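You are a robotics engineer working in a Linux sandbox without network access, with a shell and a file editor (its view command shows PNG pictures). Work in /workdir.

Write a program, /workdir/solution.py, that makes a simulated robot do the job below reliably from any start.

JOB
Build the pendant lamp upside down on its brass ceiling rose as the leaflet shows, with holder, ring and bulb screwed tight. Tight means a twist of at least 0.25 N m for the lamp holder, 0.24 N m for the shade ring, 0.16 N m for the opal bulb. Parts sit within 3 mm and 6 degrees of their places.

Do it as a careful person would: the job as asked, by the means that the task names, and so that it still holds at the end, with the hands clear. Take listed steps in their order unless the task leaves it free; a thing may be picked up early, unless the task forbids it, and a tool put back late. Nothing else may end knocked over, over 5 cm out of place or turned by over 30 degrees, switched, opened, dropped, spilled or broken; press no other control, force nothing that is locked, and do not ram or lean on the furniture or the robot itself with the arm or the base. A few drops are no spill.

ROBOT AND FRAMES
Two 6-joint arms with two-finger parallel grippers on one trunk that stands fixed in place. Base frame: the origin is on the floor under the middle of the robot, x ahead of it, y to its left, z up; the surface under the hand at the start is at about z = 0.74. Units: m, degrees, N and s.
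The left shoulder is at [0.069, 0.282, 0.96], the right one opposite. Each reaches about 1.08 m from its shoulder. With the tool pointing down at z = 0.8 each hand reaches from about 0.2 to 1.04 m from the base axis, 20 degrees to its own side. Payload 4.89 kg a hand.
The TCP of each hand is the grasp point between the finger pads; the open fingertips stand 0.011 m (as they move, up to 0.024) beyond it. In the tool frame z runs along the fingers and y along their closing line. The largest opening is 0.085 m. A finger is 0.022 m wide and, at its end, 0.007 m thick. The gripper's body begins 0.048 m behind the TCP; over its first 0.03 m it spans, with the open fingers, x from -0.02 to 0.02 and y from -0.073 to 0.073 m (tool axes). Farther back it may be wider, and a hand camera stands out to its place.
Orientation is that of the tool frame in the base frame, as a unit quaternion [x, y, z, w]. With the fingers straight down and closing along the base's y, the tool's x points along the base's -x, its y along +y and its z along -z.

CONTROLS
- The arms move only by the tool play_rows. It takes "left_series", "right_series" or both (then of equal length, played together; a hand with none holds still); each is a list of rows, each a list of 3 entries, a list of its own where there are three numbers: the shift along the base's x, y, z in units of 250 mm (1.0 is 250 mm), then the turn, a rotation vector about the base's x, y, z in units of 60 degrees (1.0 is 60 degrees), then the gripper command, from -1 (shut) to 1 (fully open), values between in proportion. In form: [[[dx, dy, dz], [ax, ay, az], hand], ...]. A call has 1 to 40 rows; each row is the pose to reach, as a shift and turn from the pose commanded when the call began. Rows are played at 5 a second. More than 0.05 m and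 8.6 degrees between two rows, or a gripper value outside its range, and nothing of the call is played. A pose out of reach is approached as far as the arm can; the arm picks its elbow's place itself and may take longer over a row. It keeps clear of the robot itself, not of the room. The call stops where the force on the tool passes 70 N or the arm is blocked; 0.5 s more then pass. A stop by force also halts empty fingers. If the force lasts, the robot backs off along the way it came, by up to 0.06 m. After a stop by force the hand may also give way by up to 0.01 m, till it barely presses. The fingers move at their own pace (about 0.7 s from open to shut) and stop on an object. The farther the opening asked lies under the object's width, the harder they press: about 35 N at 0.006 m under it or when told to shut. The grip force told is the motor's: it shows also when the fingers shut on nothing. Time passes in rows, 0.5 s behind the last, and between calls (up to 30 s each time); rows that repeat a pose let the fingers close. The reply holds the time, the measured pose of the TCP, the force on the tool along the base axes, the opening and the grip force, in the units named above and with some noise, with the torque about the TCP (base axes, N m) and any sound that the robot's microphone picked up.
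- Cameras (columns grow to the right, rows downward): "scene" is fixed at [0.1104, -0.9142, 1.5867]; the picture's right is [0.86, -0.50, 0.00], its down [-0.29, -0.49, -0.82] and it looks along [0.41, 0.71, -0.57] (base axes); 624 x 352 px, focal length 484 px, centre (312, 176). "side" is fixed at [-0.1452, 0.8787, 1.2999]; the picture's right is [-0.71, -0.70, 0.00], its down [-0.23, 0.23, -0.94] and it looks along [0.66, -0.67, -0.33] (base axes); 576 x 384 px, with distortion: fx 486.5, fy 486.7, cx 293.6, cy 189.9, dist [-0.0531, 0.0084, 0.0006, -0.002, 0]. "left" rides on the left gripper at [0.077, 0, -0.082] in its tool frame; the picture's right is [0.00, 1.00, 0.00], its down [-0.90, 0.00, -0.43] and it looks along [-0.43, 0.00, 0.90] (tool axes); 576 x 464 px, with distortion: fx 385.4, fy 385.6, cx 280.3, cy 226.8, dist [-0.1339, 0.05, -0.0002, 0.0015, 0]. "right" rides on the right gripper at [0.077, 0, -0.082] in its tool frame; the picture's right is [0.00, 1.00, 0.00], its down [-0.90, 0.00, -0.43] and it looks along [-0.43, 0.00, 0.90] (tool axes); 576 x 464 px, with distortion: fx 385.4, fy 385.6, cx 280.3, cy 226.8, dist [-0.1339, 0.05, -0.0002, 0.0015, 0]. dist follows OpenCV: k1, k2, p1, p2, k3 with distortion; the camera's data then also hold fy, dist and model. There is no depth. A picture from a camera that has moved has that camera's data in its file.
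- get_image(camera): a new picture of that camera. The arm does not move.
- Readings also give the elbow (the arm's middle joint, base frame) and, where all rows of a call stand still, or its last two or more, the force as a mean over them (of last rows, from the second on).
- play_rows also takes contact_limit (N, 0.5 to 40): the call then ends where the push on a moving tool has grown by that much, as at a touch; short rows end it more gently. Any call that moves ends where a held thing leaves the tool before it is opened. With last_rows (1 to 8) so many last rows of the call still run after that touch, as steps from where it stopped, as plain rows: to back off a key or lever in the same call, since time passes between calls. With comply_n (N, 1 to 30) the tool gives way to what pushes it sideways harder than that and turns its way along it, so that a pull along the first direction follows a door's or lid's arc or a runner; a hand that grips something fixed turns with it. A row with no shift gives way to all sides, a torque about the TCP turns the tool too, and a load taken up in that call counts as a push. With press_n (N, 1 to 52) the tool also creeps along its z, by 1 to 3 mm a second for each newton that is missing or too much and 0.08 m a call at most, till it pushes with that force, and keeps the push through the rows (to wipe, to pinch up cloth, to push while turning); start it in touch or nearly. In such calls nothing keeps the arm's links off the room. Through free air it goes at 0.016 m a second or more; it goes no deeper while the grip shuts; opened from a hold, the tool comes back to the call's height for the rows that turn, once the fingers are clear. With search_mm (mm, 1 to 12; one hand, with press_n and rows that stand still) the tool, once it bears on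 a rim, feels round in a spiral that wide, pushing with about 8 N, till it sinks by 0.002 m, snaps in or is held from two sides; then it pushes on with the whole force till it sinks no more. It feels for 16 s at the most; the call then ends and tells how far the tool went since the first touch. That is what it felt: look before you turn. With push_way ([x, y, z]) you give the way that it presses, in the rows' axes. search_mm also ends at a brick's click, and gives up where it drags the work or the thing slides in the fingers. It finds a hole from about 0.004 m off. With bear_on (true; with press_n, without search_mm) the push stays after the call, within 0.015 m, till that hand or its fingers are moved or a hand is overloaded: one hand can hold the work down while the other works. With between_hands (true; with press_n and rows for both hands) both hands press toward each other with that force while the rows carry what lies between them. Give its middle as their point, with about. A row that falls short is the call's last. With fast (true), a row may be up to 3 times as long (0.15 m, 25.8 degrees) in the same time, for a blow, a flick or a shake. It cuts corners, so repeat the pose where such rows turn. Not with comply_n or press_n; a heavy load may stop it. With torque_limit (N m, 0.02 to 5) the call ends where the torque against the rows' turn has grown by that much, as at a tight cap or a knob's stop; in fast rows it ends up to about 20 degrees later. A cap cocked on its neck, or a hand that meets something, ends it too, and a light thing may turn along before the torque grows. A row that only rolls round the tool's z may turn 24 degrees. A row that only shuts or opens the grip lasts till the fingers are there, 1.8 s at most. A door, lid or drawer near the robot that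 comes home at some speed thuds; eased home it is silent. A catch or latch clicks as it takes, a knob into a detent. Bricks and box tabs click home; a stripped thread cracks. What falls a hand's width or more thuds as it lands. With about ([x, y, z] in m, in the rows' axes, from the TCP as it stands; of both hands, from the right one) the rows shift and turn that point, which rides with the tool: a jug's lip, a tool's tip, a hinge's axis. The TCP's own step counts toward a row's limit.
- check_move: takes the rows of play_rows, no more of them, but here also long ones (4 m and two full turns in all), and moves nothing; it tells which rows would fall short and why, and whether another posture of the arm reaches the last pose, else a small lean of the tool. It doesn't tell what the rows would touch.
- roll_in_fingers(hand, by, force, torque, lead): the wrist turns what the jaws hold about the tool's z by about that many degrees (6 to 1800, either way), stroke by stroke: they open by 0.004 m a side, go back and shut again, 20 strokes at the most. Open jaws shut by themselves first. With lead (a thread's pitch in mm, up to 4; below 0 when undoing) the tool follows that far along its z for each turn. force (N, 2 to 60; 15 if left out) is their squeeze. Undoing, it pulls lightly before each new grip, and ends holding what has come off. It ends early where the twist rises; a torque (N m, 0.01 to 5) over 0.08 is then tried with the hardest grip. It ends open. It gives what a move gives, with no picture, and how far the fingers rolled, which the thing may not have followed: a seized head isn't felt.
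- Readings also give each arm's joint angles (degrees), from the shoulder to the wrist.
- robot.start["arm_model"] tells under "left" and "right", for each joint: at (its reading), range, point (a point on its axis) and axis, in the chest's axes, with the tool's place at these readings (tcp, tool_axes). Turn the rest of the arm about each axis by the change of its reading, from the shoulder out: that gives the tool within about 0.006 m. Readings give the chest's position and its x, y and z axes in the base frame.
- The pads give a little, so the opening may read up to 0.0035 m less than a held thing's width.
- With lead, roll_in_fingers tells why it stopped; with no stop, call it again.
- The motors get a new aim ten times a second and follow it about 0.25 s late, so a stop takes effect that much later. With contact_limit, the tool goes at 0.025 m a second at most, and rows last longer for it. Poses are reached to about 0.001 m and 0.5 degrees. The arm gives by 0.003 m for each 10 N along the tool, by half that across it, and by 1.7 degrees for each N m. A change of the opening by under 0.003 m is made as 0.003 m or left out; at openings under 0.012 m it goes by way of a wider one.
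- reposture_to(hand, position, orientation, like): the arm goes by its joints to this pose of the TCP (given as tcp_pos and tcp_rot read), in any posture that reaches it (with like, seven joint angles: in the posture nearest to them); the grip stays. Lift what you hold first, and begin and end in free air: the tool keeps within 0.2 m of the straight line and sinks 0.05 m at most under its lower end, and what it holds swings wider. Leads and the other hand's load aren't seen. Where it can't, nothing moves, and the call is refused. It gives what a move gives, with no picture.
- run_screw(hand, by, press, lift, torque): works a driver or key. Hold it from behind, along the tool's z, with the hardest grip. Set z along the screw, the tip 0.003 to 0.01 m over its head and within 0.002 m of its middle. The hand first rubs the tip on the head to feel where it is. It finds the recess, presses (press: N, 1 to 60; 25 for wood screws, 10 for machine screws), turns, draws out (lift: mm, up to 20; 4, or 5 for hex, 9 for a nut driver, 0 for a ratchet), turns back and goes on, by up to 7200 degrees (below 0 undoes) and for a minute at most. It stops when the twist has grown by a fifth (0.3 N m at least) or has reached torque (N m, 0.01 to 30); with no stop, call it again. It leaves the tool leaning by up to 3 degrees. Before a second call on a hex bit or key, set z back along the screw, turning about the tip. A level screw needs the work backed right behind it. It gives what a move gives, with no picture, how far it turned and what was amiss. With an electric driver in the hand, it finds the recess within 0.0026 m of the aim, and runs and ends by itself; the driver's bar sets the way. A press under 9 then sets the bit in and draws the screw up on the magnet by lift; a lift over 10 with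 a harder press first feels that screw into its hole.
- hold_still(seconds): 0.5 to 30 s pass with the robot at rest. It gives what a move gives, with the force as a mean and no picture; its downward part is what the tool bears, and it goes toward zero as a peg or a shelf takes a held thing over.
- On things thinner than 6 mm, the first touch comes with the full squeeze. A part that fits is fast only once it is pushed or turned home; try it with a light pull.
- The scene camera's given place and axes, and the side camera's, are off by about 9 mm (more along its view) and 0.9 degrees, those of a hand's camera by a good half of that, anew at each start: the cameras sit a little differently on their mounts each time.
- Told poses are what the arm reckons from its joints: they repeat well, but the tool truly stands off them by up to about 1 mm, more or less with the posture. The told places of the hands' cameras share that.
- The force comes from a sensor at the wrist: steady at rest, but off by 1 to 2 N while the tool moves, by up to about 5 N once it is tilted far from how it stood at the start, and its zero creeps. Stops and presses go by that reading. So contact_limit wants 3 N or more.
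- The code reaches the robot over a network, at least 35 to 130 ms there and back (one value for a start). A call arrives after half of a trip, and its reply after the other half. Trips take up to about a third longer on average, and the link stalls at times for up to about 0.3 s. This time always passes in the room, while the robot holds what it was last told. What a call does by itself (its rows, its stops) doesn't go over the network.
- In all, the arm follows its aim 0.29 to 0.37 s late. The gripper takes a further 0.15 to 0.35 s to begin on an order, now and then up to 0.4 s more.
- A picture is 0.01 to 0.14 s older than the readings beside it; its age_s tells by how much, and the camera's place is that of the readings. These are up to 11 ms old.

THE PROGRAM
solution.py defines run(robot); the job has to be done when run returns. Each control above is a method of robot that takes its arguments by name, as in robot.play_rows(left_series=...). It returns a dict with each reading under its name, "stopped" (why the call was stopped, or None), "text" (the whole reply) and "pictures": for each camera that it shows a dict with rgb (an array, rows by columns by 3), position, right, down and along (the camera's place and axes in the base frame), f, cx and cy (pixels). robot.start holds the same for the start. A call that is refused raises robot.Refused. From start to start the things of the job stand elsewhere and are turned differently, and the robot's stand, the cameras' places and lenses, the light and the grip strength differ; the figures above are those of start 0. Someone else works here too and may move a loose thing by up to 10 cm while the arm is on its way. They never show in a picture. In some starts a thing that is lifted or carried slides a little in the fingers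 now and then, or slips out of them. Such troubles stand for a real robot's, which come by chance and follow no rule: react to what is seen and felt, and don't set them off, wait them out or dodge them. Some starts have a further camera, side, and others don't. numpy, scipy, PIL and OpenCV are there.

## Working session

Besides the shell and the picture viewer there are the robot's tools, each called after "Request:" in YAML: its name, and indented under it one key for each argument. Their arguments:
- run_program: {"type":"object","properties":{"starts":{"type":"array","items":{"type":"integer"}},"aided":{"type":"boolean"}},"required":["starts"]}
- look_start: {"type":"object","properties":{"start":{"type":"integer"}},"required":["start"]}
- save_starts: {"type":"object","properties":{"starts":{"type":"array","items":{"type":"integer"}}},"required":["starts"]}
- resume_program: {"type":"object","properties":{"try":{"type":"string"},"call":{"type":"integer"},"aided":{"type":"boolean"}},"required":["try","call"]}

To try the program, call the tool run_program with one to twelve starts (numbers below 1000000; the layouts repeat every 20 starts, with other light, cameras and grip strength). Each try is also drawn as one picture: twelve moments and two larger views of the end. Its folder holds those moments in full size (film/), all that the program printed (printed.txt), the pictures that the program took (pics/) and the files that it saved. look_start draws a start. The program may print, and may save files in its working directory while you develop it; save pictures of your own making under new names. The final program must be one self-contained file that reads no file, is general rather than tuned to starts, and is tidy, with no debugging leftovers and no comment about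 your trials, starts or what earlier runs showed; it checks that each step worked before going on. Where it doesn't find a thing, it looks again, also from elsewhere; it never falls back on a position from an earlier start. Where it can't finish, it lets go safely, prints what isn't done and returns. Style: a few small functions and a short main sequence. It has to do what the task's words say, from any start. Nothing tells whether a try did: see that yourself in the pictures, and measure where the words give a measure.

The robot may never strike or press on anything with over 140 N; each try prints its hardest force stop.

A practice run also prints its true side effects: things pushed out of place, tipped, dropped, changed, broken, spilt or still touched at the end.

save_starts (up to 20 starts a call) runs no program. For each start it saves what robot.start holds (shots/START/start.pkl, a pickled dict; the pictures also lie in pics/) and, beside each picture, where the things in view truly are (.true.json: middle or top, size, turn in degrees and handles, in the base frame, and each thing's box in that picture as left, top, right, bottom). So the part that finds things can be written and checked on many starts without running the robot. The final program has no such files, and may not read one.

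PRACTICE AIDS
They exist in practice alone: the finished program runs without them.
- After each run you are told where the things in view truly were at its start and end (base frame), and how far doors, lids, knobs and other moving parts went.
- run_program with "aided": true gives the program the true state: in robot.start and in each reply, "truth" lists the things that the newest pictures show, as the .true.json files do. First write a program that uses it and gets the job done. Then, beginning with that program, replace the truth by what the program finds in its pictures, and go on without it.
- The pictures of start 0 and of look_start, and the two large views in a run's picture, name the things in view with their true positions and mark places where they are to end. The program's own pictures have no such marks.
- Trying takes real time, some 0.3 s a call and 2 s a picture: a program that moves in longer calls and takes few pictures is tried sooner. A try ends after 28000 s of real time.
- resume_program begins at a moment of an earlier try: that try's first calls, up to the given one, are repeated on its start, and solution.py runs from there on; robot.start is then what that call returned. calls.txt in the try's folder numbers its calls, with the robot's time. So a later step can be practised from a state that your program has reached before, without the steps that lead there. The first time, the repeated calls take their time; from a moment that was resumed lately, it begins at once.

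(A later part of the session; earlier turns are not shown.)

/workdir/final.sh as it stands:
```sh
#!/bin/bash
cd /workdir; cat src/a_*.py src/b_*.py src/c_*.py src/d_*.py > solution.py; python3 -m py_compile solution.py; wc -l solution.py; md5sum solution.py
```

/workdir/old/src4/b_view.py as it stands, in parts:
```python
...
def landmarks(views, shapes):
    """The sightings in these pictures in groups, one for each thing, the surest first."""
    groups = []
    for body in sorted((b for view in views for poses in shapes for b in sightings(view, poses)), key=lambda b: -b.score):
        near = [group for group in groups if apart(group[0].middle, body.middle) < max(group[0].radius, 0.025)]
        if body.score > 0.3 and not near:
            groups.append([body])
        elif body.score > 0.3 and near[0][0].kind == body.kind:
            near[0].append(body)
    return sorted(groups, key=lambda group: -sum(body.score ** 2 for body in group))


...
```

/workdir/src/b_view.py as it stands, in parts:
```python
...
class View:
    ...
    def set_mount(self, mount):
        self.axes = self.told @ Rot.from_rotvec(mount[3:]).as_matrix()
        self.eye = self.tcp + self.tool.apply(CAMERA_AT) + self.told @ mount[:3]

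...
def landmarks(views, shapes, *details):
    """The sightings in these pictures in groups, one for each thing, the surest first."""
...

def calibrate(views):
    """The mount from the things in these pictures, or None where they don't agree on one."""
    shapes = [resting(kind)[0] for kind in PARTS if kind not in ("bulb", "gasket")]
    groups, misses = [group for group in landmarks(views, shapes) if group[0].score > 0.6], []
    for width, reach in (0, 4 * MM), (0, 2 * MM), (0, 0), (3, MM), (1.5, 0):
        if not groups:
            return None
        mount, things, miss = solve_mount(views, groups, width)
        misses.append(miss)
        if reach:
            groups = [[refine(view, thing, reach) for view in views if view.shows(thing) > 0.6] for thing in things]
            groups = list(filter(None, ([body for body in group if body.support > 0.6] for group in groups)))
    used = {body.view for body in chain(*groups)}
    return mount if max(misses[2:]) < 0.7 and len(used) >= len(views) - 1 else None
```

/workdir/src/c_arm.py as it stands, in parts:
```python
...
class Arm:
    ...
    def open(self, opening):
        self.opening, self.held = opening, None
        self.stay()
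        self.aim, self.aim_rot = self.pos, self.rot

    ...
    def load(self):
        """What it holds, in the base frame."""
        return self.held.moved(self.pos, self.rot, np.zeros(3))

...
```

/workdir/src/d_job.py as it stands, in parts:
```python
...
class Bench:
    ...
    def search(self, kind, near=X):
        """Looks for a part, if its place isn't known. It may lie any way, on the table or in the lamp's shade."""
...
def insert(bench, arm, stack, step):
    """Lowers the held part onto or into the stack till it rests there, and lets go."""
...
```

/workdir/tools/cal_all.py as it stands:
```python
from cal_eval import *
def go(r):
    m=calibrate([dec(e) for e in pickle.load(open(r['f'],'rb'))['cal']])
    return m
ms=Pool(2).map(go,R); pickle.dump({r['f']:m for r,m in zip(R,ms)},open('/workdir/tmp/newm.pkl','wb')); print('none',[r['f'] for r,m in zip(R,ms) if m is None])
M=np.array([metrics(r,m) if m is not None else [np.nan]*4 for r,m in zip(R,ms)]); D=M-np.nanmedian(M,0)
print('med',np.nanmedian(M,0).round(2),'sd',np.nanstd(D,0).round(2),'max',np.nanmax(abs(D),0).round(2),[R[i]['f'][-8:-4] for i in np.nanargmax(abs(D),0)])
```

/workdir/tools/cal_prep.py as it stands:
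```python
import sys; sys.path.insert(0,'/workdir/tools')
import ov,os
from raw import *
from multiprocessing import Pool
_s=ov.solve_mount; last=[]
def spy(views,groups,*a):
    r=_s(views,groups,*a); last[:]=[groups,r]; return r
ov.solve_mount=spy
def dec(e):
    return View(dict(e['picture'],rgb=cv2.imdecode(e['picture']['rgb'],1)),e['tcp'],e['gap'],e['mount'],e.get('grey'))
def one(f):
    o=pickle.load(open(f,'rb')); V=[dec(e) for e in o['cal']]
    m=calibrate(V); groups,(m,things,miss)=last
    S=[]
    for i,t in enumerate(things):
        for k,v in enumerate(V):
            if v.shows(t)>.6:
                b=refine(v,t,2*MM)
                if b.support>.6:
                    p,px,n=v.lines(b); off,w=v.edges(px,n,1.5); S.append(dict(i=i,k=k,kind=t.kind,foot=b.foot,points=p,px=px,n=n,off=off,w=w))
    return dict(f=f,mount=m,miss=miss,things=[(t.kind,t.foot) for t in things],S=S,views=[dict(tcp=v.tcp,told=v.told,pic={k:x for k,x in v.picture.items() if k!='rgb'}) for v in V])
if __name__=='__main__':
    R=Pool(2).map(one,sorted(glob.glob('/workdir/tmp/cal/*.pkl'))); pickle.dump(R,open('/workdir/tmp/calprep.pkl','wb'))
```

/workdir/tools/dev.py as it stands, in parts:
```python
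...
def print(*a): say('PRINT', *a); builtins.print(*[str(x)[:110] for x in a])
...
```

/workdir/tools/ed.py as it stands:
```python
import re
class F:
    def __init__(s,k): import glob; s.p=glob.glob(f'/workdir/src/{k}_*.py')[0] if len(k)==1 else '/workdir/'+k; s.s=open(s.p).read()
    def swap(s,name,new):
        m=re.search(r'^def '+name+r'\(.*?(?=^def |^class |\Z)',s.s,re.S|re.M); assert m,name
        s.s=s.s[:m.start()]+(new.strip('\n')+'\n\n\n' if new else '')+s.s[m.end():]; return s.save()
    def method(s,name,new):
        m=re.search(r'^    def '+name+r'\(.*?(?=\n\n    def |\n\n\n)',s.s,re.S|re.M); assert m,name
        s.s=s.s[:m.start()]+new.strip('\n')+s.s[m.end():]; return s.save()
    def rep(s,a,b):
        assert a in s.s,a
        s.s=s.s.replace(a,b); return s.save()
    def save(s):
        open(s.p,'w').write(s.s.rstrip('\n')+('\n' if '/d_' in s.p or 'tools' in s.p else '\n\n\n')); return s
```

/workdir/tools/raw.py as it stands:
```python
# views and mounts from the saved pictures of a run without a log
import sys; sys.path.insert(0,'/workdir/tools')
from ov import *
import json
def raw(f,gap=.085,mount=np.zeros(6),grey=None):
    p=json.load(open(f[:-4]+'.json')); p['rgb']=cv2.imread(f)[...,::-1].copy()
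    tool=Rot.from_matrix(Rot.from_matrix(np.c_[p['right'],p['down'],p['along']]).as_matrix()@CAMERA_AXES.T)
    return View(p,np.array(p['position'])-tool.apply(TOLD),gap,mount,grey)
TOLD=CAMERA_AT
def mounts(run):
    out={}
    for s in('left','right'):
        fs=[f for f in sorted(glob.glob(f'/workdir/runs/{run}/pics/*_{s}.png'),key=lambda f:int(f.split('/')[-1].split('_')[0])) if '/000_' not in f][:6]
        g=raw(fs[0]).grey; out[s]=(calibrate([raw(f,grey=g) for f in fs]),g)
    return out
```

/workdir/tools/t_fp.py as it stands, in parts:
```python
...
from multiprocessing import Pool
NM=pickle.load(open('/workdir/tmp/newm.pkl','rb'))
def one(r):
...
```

```bash
cd /workdir && cat > tools/cal_stress.py <<'E'
from cal_prep import *
import re
np.set_printoptions(suppress=True,precision=1)
NM=pickle.load(open('/workdir/tmp/newm.pkl','rb')); print('none',[k[-8:] for k,m in NM.items() if m is None]); NM={k:m for k,m in NM.items() if m is not None}
M=np.array(list(NM.values())); print('sd',M.std(0)*1000,'max',abs(M).max(0)*1000)
code=re.search(r'^def calibrate.*?(?=^# ----)',ov.src,re.S|re.M).group(0)
new=code.replace('if group[0].score > 0.6]','if sum(body.score ** 2 for body in group) > 0.4]').replace('def calibrate','def calibrate2'); assert 'score ** 2' in new
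exec(new,ov.__dict__)
def go(a):
    i,f=a; rng=np.random.default_rng(i); err=rng.normal(size=6)*M.std(0)*1.5; err[2]=M.std(0)[2]*3.2*(-1)**i
    out=[]
    for c in (ov.calibrate,ov.calibrate2):
        V=[dec(e) for e in pickle.load(open(f,'rb'))['cal']]
        for v in V: v.set_mount(NM[f]-err)
        m=c(V); out.append(None if m is None else round(float(np.linalg.norm((m-NM[f])[:3]))*1000,1))
    return out
A=Pool(2).map(go,list(enumerate(list(NM)[::3])),1)
print('old',[a[0] for a in A]); print('new',[a[1] for a in A])
E
cd tools && time python3 cal_stress.py
```

```text
none ['115l.pkl', '/39l.pkl']
sd [3.1 2.9 6.1 6.  5.3 6.1] max [ 8.3  8.  14.1 15.7 15.5 20.1]
old [0.1, 0.8, None, 0.4, 0.0, None, 0.0, None, 0.5, None, None, 0.6, 0.1, 1.2, 0.0, None, 0.2, 1.0, None, 0.8, 0.1, 1.3, None, None, 0.0, None, None, 1.9, 0.9, None, 0.7, None, 0.2, None]
new [0.1, 0.5, None, 0.0, 0.0, 0.0, 0.0, 0.4, 0.0, 0.1, 0.0, 0.3, 0.8, 0.2, 0.0, 0.0, 0.0, 0.0, 0.1, 0.0, 0.1, 0.1, 0.1, 0.0, 0.0, None, 0.1, 0.0, 0.0, 0.0, 0.0, 0.1, 0.1, 0.2]
real	2m31.041s
user	4m38.876s
sys	0m1.427s
```

```bash
cd /workdir && python3 - <<'E'
import sys; sys.path.insert(0,'/workdir/tools')
from ed import F
F('b').rep("""    groups, misses = [group for group in landmarks(views, shapes) if group[0].score > 0.6], []
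""","""    groups = [group for group in landmarks(views, shapes) if sum(body.score ** 2 for body in group) > 0.4]
    misses = []
""")
E
cp tmp/newm.pkl tmp/newm_prev.pkl; cd tools && time timeout 570 python3 cal_all.py
```

```text
none []
med [0.72 0.2  0.02 0.05] sd [0.24 0.35 0.43 0.13] max [0.47 1.38 1.61 0.4 ] ['/53l', '127l', '/47l', '/68l']
real	5m16.560s
user	10m18.941s
sys	0m2.075s
```

```bash
cd /workdir && ./final.sh && cp -r src old/src15 && awk 'length>120{print FILENAME": "FNR": "length}' solution.py
```

```text
1276 solution.py
1fb0a316ef18803bb871d406d38c497a  solution.py
```

Request:
run_program:
  starts: [161,162,163,164,165,166,167,168,174,180]

```text
start 161: the program ran to its end; ended at 1049 s after 674 calls; force stops 0; side effects: none; picture: runs/062_start161/film.png
truly, at the start (base frame, m): brass ceiling rose middle [0.748, 0.065, 0.789], turned 67.0 degrees; brass collar middle [0.709, 0.181, 0.748], turned 116.0 degrees; walnut sleeve middle [0.577, 0.1, 0.757], turned -1.0 degrees; knurled spacer middle [0.967, 0.188, 0.747], turned 82.0 degrees; brass gallery middle [0.875, 0.101, 0.75], turned 177.0 degrees; shade gasket middle [0.832, 0.311, 0.757], turned -79.0 degrees; shade gasket middle [0.85, 0.221, 0.757], turned -79.0 degrees; green glass shade middle [0.863, -0.184, 0.764], turned -56.0 degrees; lamp holder middle [0.706, 0.28, 0.768], turned -166.0 degrees; shade ring middle [0.608, -0.118, 0.747], turned -9.0 degrees; opal bulb middle [0.677, -0.164, 0.761], turned 158.0 degrees; bulb holder middle [0.665, -0.26, 0.752], turned -90.0 degrees
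truly, at the end (base frame, m): brass ceiling rose middle [0.749, 0.067, 0.789], turned 63.0 degrees; brass collar middle [0.749, 0.067, 0.77], turned 126.0 degrees; walnut sleeve middle [0.749, 0.067, 0.795], turned -9.0 degrees; knurled spacer middle [0.749, 0.067, 0.819], turned 68.0 degrees; brass gallery middle [0.748, 0.067, 0.836], turned 169.0 degrees; shade gasket middle [0.748, 0.066, 0.864], turned -129.0 degrees; shade gasket middle [0.747, 0.067, 0.856], turned -126.0 degrees; green glass shade middle [0.749, 0.067, 0.882], turned -62.0 degrees; lamp holder middle [0.749, 0.067, 0.857], turned 151.0 degrees; shade ring middle [0.749, 0.067, 0.873], turned -14.0 degrees; opal bulb middle [0.749, 0.067, 0.904], turned -151.0 degrees; bulb holder middle [0.665, -0.26, 0.752], turned -90.0 degrees
The lamp is built.

start 162: the program ran to its end; ended at 1532 s after 913 calls; force stops 0; side effects: none; picture: runs/062_start162/film.png
truly, at the start (base frame, m): brass ceiling rose middle [0.674, -0.086, 0.789], turned 144.0 degrees; brass collar middle [0.61, 0.134, 0.748], turned -145.0 degrees; walnut sleeve middle [0.76, 0.263, 0.757], turned -13.0 degrees; knurled spacer middle [0.711, 0.205, 0.747], turned 9.0 degrees; brass gallery middle [0.769, 0.402, 0.75], turned -70.0 degrees; shade gasket middle [0.884, 0.228, 0.757], turned -88.0 degrees; shade gasket middle [0.887, 0.136, 0.757], turned -88.0 degrees; green glass shade middle [0.834, -0.35, 0.764], turned 135.0 degrees; lamp holder middle [0.767, 0.07, 0.768], turned 41.0 degrees; shade ring middle [0.865, 0.019, 0.747], turned -170.0 degrees; opal bulb middle [0.835, -0.104, 0.761], turned -4.0 degrees; bulb holder middle [0.665, -0.26, 0.752], turned -90.0 degrees
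truly, at the end (base frame, m): brass ceiling rose middle [0.671, -0.08, 0.789], turned 123.0 degrees; brass collar middle [0.671, -0.08, 0.77], turned -130.0 degrees; walnut sleeve middle [0.671, -0.08, 0.795], turned -56.0 degrees; knurled spacer middle [0.671, -0.08, 0.819], turned -81.0 degrees; brass gallery middle [0.671, -0.08, 0.836], turned -77.0 degrees; shade gasket middle [0.67, -0.081, 0.864], turned -155.0 degrees; shade gasket middle [0.67, -0.081, 0.856], turned -149.0 degrees; green glass shade middle [0.671, -0.08, 0.882], turned 112.0 degrees; lamp holder middle [0.671, -0.08, 0.857], turned -4.0 degrees; shade ring middle [0.671, -0.08, 0.873], turned 136.0 degrees; opal bulb middle [0.671, -0.08, 0.904], turned 141.0 degrees; bulb holder middle [0.665, -0.26, 0.752], turned -90.0 degrees
Trouble: the left arm stopped in row 5 (left hand): the held thing left the tool; the commanded pose is now the measured one.
Trouble: the right arm stopped in row 5 (right hand): the held thing left the tool; the commanded pose is now the measured one.
Trouble: the left arm stopped in row 5 (left hand): the held thing left the tool; the commanded pose is now the measured one.
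Trouble: the left arm stopped in row 8 (left hand): the held thing left the tool; the commanded pose is now the measured one.
Trouble: the right hand met something on its way down.
The lamp is built.

start 163: the program ran to its end; ended at 1131 s after 703 calls; force stops 0; side effects: none; picture: runs/062_start163/film.png
truly, at the start (base frame, m): brass ceiling rose middle [0.744, 0.062, 0.789], turned -100.0 degrees; brass collar middle [0.868, 0.211, 0.748], turned 37.0 degrees; walnut sleeve middle [0.754, 0.272, 0.757], turned 164.0 degrees; knurled spacer middle [0.607, 0.228, 0.747], turned 69.0 degrees; brass gallery middle [0.919, 0.026, 0.75], turned -158.0 degrees; shade gasket middle [0.911, 0.392, 0.757], turned -105.0 degrees; shade gasket middle [0.887, 0.303, 0.757], turned -105.0 degrees; green glass shade middle [0.808, -0.246, 0.764], turned 176.0 degrees; lamp holder middle [0.672, 0.387, 0.768], turned -110.0 degrees; shade ring middle [0.607, 0.002, 0.747], turned -55.0 degrees; opal bulb middle [0.679, -0.275, 0.761], turned 1.0 degrees; bulb holder middle [0.665, -0.16, 0.752], turned -90.0 degrees
truly, at the end (base frame, m): brass ceiling rose middle [0.739, 0.077, 0.789], turned 180.0 degrees; brass collar middle [0.74, 0.077, 0.77], turned -41.0 degrees; walnut sleeve middle [0.739, 0.077, 0.795], turned 46.0 degrees; knurled spacer middle [0.74, 0.077, 0.819], turned -33.0 degrees; brass gallery middle [0.74, 0.078, 0.836], turned 130.0 degrees; shade gasket middle [0.739, 0.078, 0.864], turned 163.0 degrees; shade gasket middle [0.74, 0.076, 0.856], turned 156.0 degrees; green glass shade middle [0.739, 0.079, 0.882], turned 115.0 degrees; lamp holder middle [0.739, 0.077, 0.857], turned 117.0 degrees; shade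 ring middle [0.739, 0.077, 0.873], turned -153.0 degrees; opal bulb middle [0.739, 0.077, 0.904], turned 164.0 degrees
The lamp is built.

start 164: the program ran to its end; ended at 1269 s after 757 calls; force stops 0; side effects: none; picture: runs/062_start164/film.png
truly, at the start (base frame, m): brass ceiling rose middle [0.8, 0.097, 0.789], turned 76.0 degrees; brass collar middle [0.916, -0.001, 0.748], turned -107.0 degrees; walnut sleeve middle [0.97, 0.313, 0.757], turned 48.0 degrees; knurled spacer middle [0.636, 0.323, 0.747], turned -32.0 degrees; brass gallery middle [0.683, 0.238, 0.75], turned 3.0 degrees; shade gasket middle [0.888, 0.347, 0.757], turned -96.0 degrees; shade gasket middle [0.879, 0.256, 0.757], turned -96.0 degrees; green glass shade middle [0.809, -0.168, 0.764], turned 87.0 degrees; lamp holder middle [0.59, 0.193, 0.768], turned -175.0 degrees; shade ring middle [0.923, 0.159, 0.747], turned 62.0 degrees; opal bulb middle [0.642, 0.026, 0.76], turned 68.0 degrees; bulb holder middle [0.665, -0.21, 0.752], turned -90.0 degrees
truly, at the end (base frame, m): brass ceiling rose middle [0.76, 0.082, 0.789], turned -5.0 degrees; brass collar middle [0.76, 0.082, 0.77], turned -179.0 degrees; walnut sleeve middle [0.761, 0.083, 0.795], turned -44.0 degrees; knurled spacer middle [0.761, 0.083, 0.819], turned -124.0 degrees; brass gallery middle [0.761, 0.083, 0.836], turned -36.0 degrees; shade gasket middle [0.76, 0.083, 0.864], turned 175.0 degrees; shade gasket middle [0.759, 0.083, 0.856], turned 166.0 degrees; green glass shade middle [0.76, 0.084, 0.882], turned 11.0 degrees; lamp holder middle [0.76, 0.082, 0.857], turned 79.0 degrees; shade ring middle [0.76, 0.082, 0.873], turned -17.0 degrees; opal bulb middle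 [0.76, 0.082, 0.904], turned 147.0 degrees
Trouble: the fingers didn't get hold of the gallery.
The lamp is built.

start 165: the program ran to its end; ended at 1180 s after 681 calls; force stops 0; side effects: none; picture: runs/062_start165/film.png
truly, at the start (base frame, m): brass ceiling rose middle [0.526, -0.074, 0.789], turned -25.0 degrees; brass collar middle [0.667, 0.034, 0.748], turned -116.0 degrees; walnut sleeve middle [0.532, 0.247, 0.757], turned -3.0 degrees; knurled spacer middle [0.558, 0.327, 0.747], turned 31.0 degrees; brass gallery middle [0.505, 0.395, 0.75], turned -168.0 degrees; shade gasket middle [0.795, 0.314, 0.757], turned -60.0 degrees; shade gasket middle [0.841, 0.235, 0.757], turned -60.0 degrees; green glass shade middle [0.794, -0.202, 0.764], turned -120.0 degrees; lamp holder middle [0.649, 0.46, 0.768], turned -136.0 degrees; shade ring middle [0.828, 0.055, 0.747], turned 45.0 degrees; opal bulb middle [0.616, -0.291, 0.761], turned 102.0 degrees; bulb holder middle [0.565, -0.21, 0.752], turned -90.0 degrees; gasket holder middle [0.818, 0.274, 0.747], turned -60.0 degrees
truly, at the end (base frame, m): brass ceiling rose middle [0.531, -0.081, 0.789], turned -76.0 degrees; brass collar middle [0.531, -0.081, 0.77], turned 172.0 degrees; walnut sleeve middle [0.531, -0.081, 0.795], turned -65.0 degrees; knurled spacer middle [0.531, -0.081, 0.819], turned -52.0 degrees; brass gallery middle [0.531, -0.081, 0.836], turned 85.0 degrees; shade gasket middle [0.531, -0.081, 0.864], turned 179.0 degrees; shade gasket middle [0.533, -0.081, 0.856], turned -169.0 degrees; green glass shade middle [0.531, -0.082, 0.882], turned -142.0 degrees; lamp holder middle [0.531, -0.081, 0.857], turned 100.0 degrees; shade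 ring middle [0.531, -0.081, 0.873], turned -34.0 degrees; opal bulb middle [0.531, -0.081, 0.904], turned 136.0 degrees; bulb holder middle [0.565, -0.21, 0.752], turned -90.0 degrees
The lamp is built.

start 166: the program ran to its end; ended at 1088 s after 676 calls; force stops 0; side effects: none; picture: runs/062_start166/film.png
truly, at the start (base frame, m): brass ceiling rose middle [0.629, 0.155, 0.789], turned 27.0 degrees; brass collar middle [0.748, 0.434, 0.748], turned -142.0 degrees; walnut sleeve middle [0.895, 0.422, 0.757], turned -107.0 degrees; knurled spacer middle [0.66, 0.324, 0.747], turned -87.0 degrees; brass gallery middle [0.771, 0.247, 0.75], turned 165.0 degrees; shade gasket middle [0.878, 0.282, 0.757], turned -89.0 degrees; shade gasket middle [0.88, 0.19, 0.757], turned -89.0 degrees; green glass shade middle [0.803, 0.033, 0.764], turned 93.0 degrees; lamp holder middle [0.783, 0.354, 0.768], turned -103.0 degrees; shade ring middle [0.904, -0.161, 0.747], turned 23.0 degrees; opal bulb middle [0.644, -0.048, 0.761], turned 174.0 degrees; bulb holder middle [0.665, -0.21, 0.752], turned -90.0 degrees
truly, at the end (base frame, m): brass ceiling rose middle [0.632, 0.174, 0.789], turned -24.0 degrees; brass collar middle [0.632, 0.174, 0.77], turned 173.0 degrees; walnut sleeve middle [0.632, 0.174, 0.795], turned -163.0 degrees; knurled spacer middle [0.632, 0.174, 0.819], turned -119.0 degrees; brass gallery middle [0.632, 0.174, 0.836], turned 133.0 degrees; shade gasket middle [0.632, 0.174, 0.864], turned -151.0 degrees; shade gasket middle [0.631, 0.174, 0.856], turned -162.0 degrees; green glass shade middle [0.632, 0.175, 0.882], turned 41.0 degrees; lamp holder middle [0.632, 0.174, 0.857], turned 177.0 degrees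; shade ring middle [0.632, 0.174, 0.873], turned -9.0 degrees; opal bulb middle [0.632, 0.174, 0.904], turned -145.0 degrees
The lamp is built.

start 167: the program ran to its end; ended at 1106 s after 700 calls; force stops 0; side effects: none; picture: runs/062_start167/film.png
truly, at the start (base frame, m): brass ceiling rose middle [0.783, -0.021, 0.789], turned 144.0 degrees; brass collar middle [0.75, 0.327, 0.748], turned 106.0 degrees; walnut sleeve middle [0.638, -0.133, 0.757], turned -72.0 degrees; knurled spacer middle [0.646, 0.223, 0.747], turned -91.0 degrees; brass gallery middle [0.594, 0.048, 0.75], turned -102.0 degrees; shade gasket middle [0.782, 0.216, 0.757], turned -76.0 degrees; shade gasket middle [0.804, 0.127, 0.757], turned -76.0 degrees; green glass shade middle [0.744, -0.286, 0.764], turned -72.0 degrees; lamp holder middle [0.536, 0.2, 0.768], turned 40.0 degrees; shade ring middle [0.577, -0.411, 0.747], turned 119.0 degrees; opal bulb middle [0.545, -0.121, 0.761], turned 155.0 degrees; bulb holder middle [0.565, -0.31, 0.752], turned -90.0 degrees; gasket holder middle [0.793, 0.171, 0.747], turned -76.0 degrees
truly, at the end (base frame, m): brass ceiling rose middle [0.774, -0.04, 0.789], turned 85.0 degrees; brass collar middle [0.774, -0.039, 0.77], turned 39.0 degrees; walnut sleeve middle [0.774, -0.039, 0.795], turned -62.0 degrees; knurled spacer middle [0.774, -0.039, 0.819], turned -160.0 degrees; brass gallery middle [0.774, -0.04, 0.836], turned -152.0 degrees; shade gasket middle [0.773, -0.04, 0.864], turned -163.0 degrees; shade gasket middle [0.773, -0.04, 0.856], turned -177.0 degrees; green glass shade middle [0.773, -0.04, 0.882], turned -103.0 degrees; lamp holder middle [0.774, -0.04, 0.857], turned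 -42.0 degrees; shade ring middle [0.774, -0.04, 0.873], turned 106.0 degrees; opal bulb middle [0.774, -0.04, 0.904], turned 163.0 degrees; bulb holder middle [0.565, -0.31, 0.752], turned -90.0 degrees
The lamp is built.

start 168: the program ran to its end; ended at 1142 s after 684 calls; force stops 0; side effects: none; picture: runs/062_start168/film.png
truly, at the start (base frame, m): brass ceiling rose middle [0.798, -0.011, 0.789], turned 102.0 degrees; brass collar middle [0.523, 0.237, 0.748], turned 150.0 degrees; walnut sleeve middle [0.501, 0.135, 0.757], turned 43.0 degrees; knurled spacer middle [0.571, 0.419, 0.747], turned -37.0 degrees; brass gallery middle [0.556, 0.009, 0.75], turned 42.0 degrees; shade gasket middle [0.671, 0.257, 0.757], turned -124.0 degrees; shade gasket middle [0.62, 0.181, 0.757], turned -124.0 degrees; green glass shade middle [0.732, -0.197, 0.764], turned 69.0 degrees; lamp holder middle [0.656, -0.04, 0.768], turned 152.0 degrees; shade ring middle [0.532, -0.091, 0.747], turned -80.0 degrees; opal bulb middle [0.499, -0.172, 0.761], turned 34.0 degrees; bulb holder middle [0.565, -0.21, 0.752], turned -90.0 degrees; gasket holder middle [0.646, 0.219, 0.747], turned -124.0 degrees
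truly, at the end (base frame, m): brass ceiling rose middle [0.805, -0.021, 0.789], turned 77.0 degrees; brass collar middle [0.804, -0.021, 0.77], turned 123.0 degrees; walnut sleeve middle [0.804, -0.021, 0.795], turned 42.0 degrees; knurled spacer middle [0.804, -0.021, 0.819], turned -88.0 degrees; brass gallery middle [0.805, -0.021, 0.836], turned 27.0 degrees; shade gasket middle [0.805, -0.021, 0.864], turned -146.0 degrees; shade gasket middle [0.804, -0.021, 0.856], turned -153.0 degrees; green glass shade middle [0.805, -0.022, 0.882], turned 57.0 degrees; lamp holder middle [0.805, -0.021, 0.857], turned 116.0 degrees; shade ring middle [0.805, -0.021, 0.873], turned -115.0 degrees; opal bulb middle [0.805, -0.021, 0.904], turned 136.0 degrees; bulb holder middle [0.564, -0.21, 0.752], turned -89.0 degrees
The lamp is built.

start 174: the program ran to its end; ended at 1171 s after 714 calls; force stops 0; side effects: none; picture: runs/062_start174/film.png
truly, at the start (base frame, m): brass ceiling rose middle [0.8, -0.007, 0.789], turned 2.0 degrees; brass collar middle [0.598, 0.125, 0.748], turned 112.0 degrees; walnut sleeve middle [0.605, -0.174, 0.757], turned -152.0 degrees; knurled spacer middle [0.65, 0.23, 0.747], turned -61.0 degrees; brass gallery middle [0.581, 0.23, 0.75], turned 108.0 degrees; shade gasket middle [0.835, 0.205, 0.757], turned -110.0 degrees; shade gasket middle [0.805, 0.118, 0.757], turned -110.0 degrees; green glass shade middle [0.826, -0.268, 0.764], turned 92.0 degrees; lamp holder middle [0.691, 0.082, 0.768], turned -117.0 degrees; shade ring middle [0.684, -0.152, 0.747], turned 108.0 degrees; opal bulb middle [0.684, -0.034, 0.761], turned 72.0 degrees; bulb holder middle [0.615, -0.31, 0.752], turned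 -90.0 degrees
truly, at the end (base frame, m): brass ceiling rose middle [0.784, 0.013, 0.789], turned -97.0 degrees; brass collar middle [0.785, 0.012, 0.77], turned 3.0 degrees; walnut sleeve middle [0.784, 0.013, 0.795], turned 124.0 degrees; knurled spacer middle [0.784, 0.013, 0.819], turned -158.0 degrees; brass gallery middle [0.784, 0.013, 0.836], turned -13.0 degrees; shade gasket middle [0.784, 0.013, 0.864], turned 148.0 degrees; shade gasket middle [0.784, 0.013, 0.856], turned 160.0 degrees; green glass shade middle [0.783, 0.014, 0.882], turned 21.0 degrees; lamp holder middle [0.784, 0.013, 0.857], turned 122.0 degrees; shade ring middle [0.784, 0.013, 0.873], turned 20.0 degrees; opal bulb middle [0.784, 0.013, 0.904], turned 137.0 degrees; bulb holder middle [0.614, -0.309, 0.752], turned -90.0 degrees
The lamp is built.

start 180: the program ran to its end; ended at 1155 s after 678 calls; force stops 0; side effects: none; picture: runs/062_start180/film.png
truly, at the start (base frame, m): brass ceiling rose middle [0.707, -0.062, 0.789], turned -17.0 degrees; brass collar middle [0.547, 0.011, 0.748], turned 63.0 degrees; walnut sleeve middle [0.785, 0.295, 0.757], turned -116.0 degrees; knurled spacer middle [0.641, 0.339, 0.747], turned -71.0 degrees; brass gallery middle [0.633, 0.101, 0.75], turned -91.0 degrees; shade gasket middle [0.793, 0.187, 0.757], turned -110.0 degrees; shade gasket middle [0.761, 0.101, 0.757], turned -110.0 degrees; green glass shade middle [0.734, -0.273, 0.764], turned -11.0 degrees; lamp holder middle [0.59, 0.266, 0.768], turned 88.0 degrees; shade ring middle [0.532, 0.115, 0.747], turned -116.0 degrees; opal bulb middle [0.535, -0.22, 0.761], turned -105.0 degrees; bulb holder middle [0.565, -0.31, 0.752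], turned -90.0 degrees; pendant leaflet middle [1.002, -0.141, 0.873], turned -94.0 degrees
truly, at the end (base frame, m): brass ceiling rose middle [0.697, -0.051, 0.789], turned -102.0 degrees; brass collar middle [0.697, -0.05, 0.77], turned -53.0 degrees; walnut sleeve middle [0.697, -0.05, 0.795], turned 153.0 degrees; knurled spacer middle [0.697, -0.05, 0.819], turned -174.0 degrees; brass gallery middle [0.697, -0.05, 0.836], turned 169.0 degrees; shade gasket middle [0.698, -0.051, 0.864], turned -176.0 degrees; shade gasket middle [0.697, -0.051, 0.856], turned 175.0 degrees; green glass shade middle [0.696, -0.05, 0.882], turned -68.0 degrees; lamp holder middle [0.697, -0.051, 0.857], turned -48.0 degrees; shade ring middle [0.697, -0.051, 0.873], turned 150.0 degrees; opal bulb middle [0.697, -0.051, 0.904], turned -174.0 degrees; bulb holder middle [0.565, -0.31, 0.752], turned -90.0 degrees
The lamp is built.
```

View /workdir/runs/062_start162/film.png

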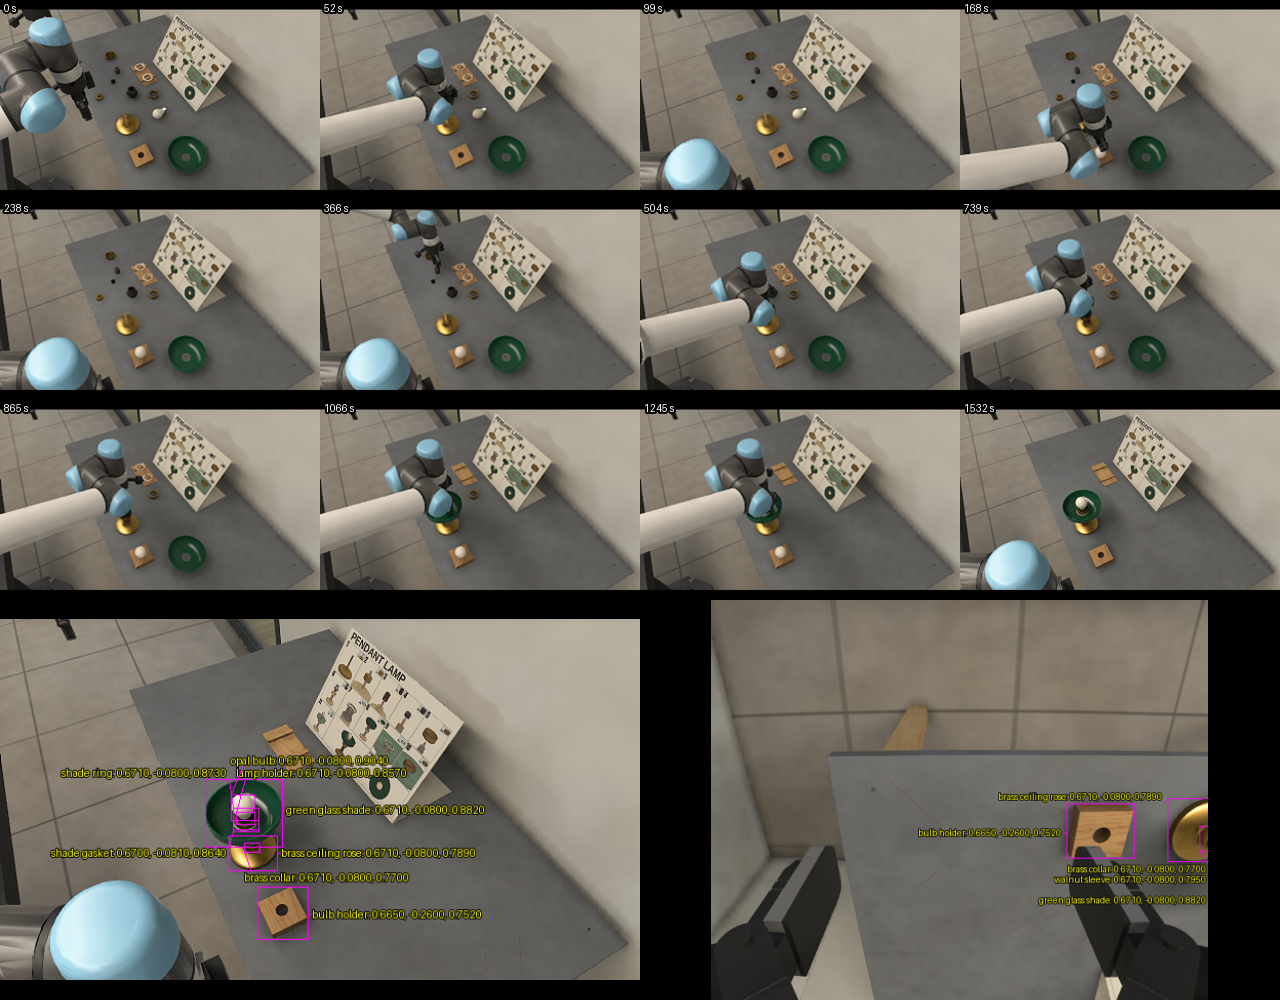

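```bash
cd /workdir && md5sum solution.py runs/062_start180/solution.py && grep -n -E 'pickle|truth|import |print\(' solution.py && grep -n '#' solution.py | cut -c1-150
```

```text
1fb0a316ef18803bb871d406d38c497a  solution.py
1fb0a316ef18803bb871d406d38c497a  runs/062_start180/solution.py
2:from collections import namedtuple
3:from itertools import chain, permutations, product
5:import cv2
6:import numpy as np
7:from scipy.optimize import least_squares
8:from scipy.spatial import cKDTree
9:from scipy.spatial.transform import Rotation as Rot
1265:            print(f"Trouble: {trouble}.")
1276:    print("Not fitted: " + ", ".join(step.kind for step in todo) + "." if todo else "The lamp is built.")
18:# Half sections of the turned parts in mm: radius, height, and 1 where the corner shows as a line
19:# (-1 where it runs round a square).
41:# How a part is held: the width between the pads, and how high and how far off its axis the fingertips are.
42:# Its rests are the tilts of its axis, each with the height of its foot, in which it may lie about.
60:# The leaflet's steps. Heights over the table: the mouth that the part's foot has to pass, where the foot
61:# comes to rest when lowered, and its seat. Then the least twist of a screwed part, and how far the hand may lean.
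78:# ---- Shapes
200:# ---- Seeing
359:    if body.kind == "shade":  # so large that the least tilt shows
497:# ---- The arms
669:# ---- Finding the things
678:        self.tried, self.refuted = [], []  # in the present step: turns of the hand, sightings that didn't hold
704:        if abs(wrist - arm.wrist) > 100:  # the short way round might run the wrist into its stop
796:# ---- Taking parts up
949:# ---- Fitting parts
962:            guess.support *= 0.8  # with its cap hidden, the round glass fits at any slant
1018:        steep = view.tool.apply(UP)[2] < -0.88  # a slanting look places it less well
1032:    slack = 9 * MM if thin else 2.5 * MM  # the finger inside a gasket lands on the holder first
1113:        if arm.pos[2] < z - 4 * MM:  # the fingers have slid down
1135:            if snug:  # it binds above its seat
1212:        if body:  # it hangs at the mouth and is taken up again
```

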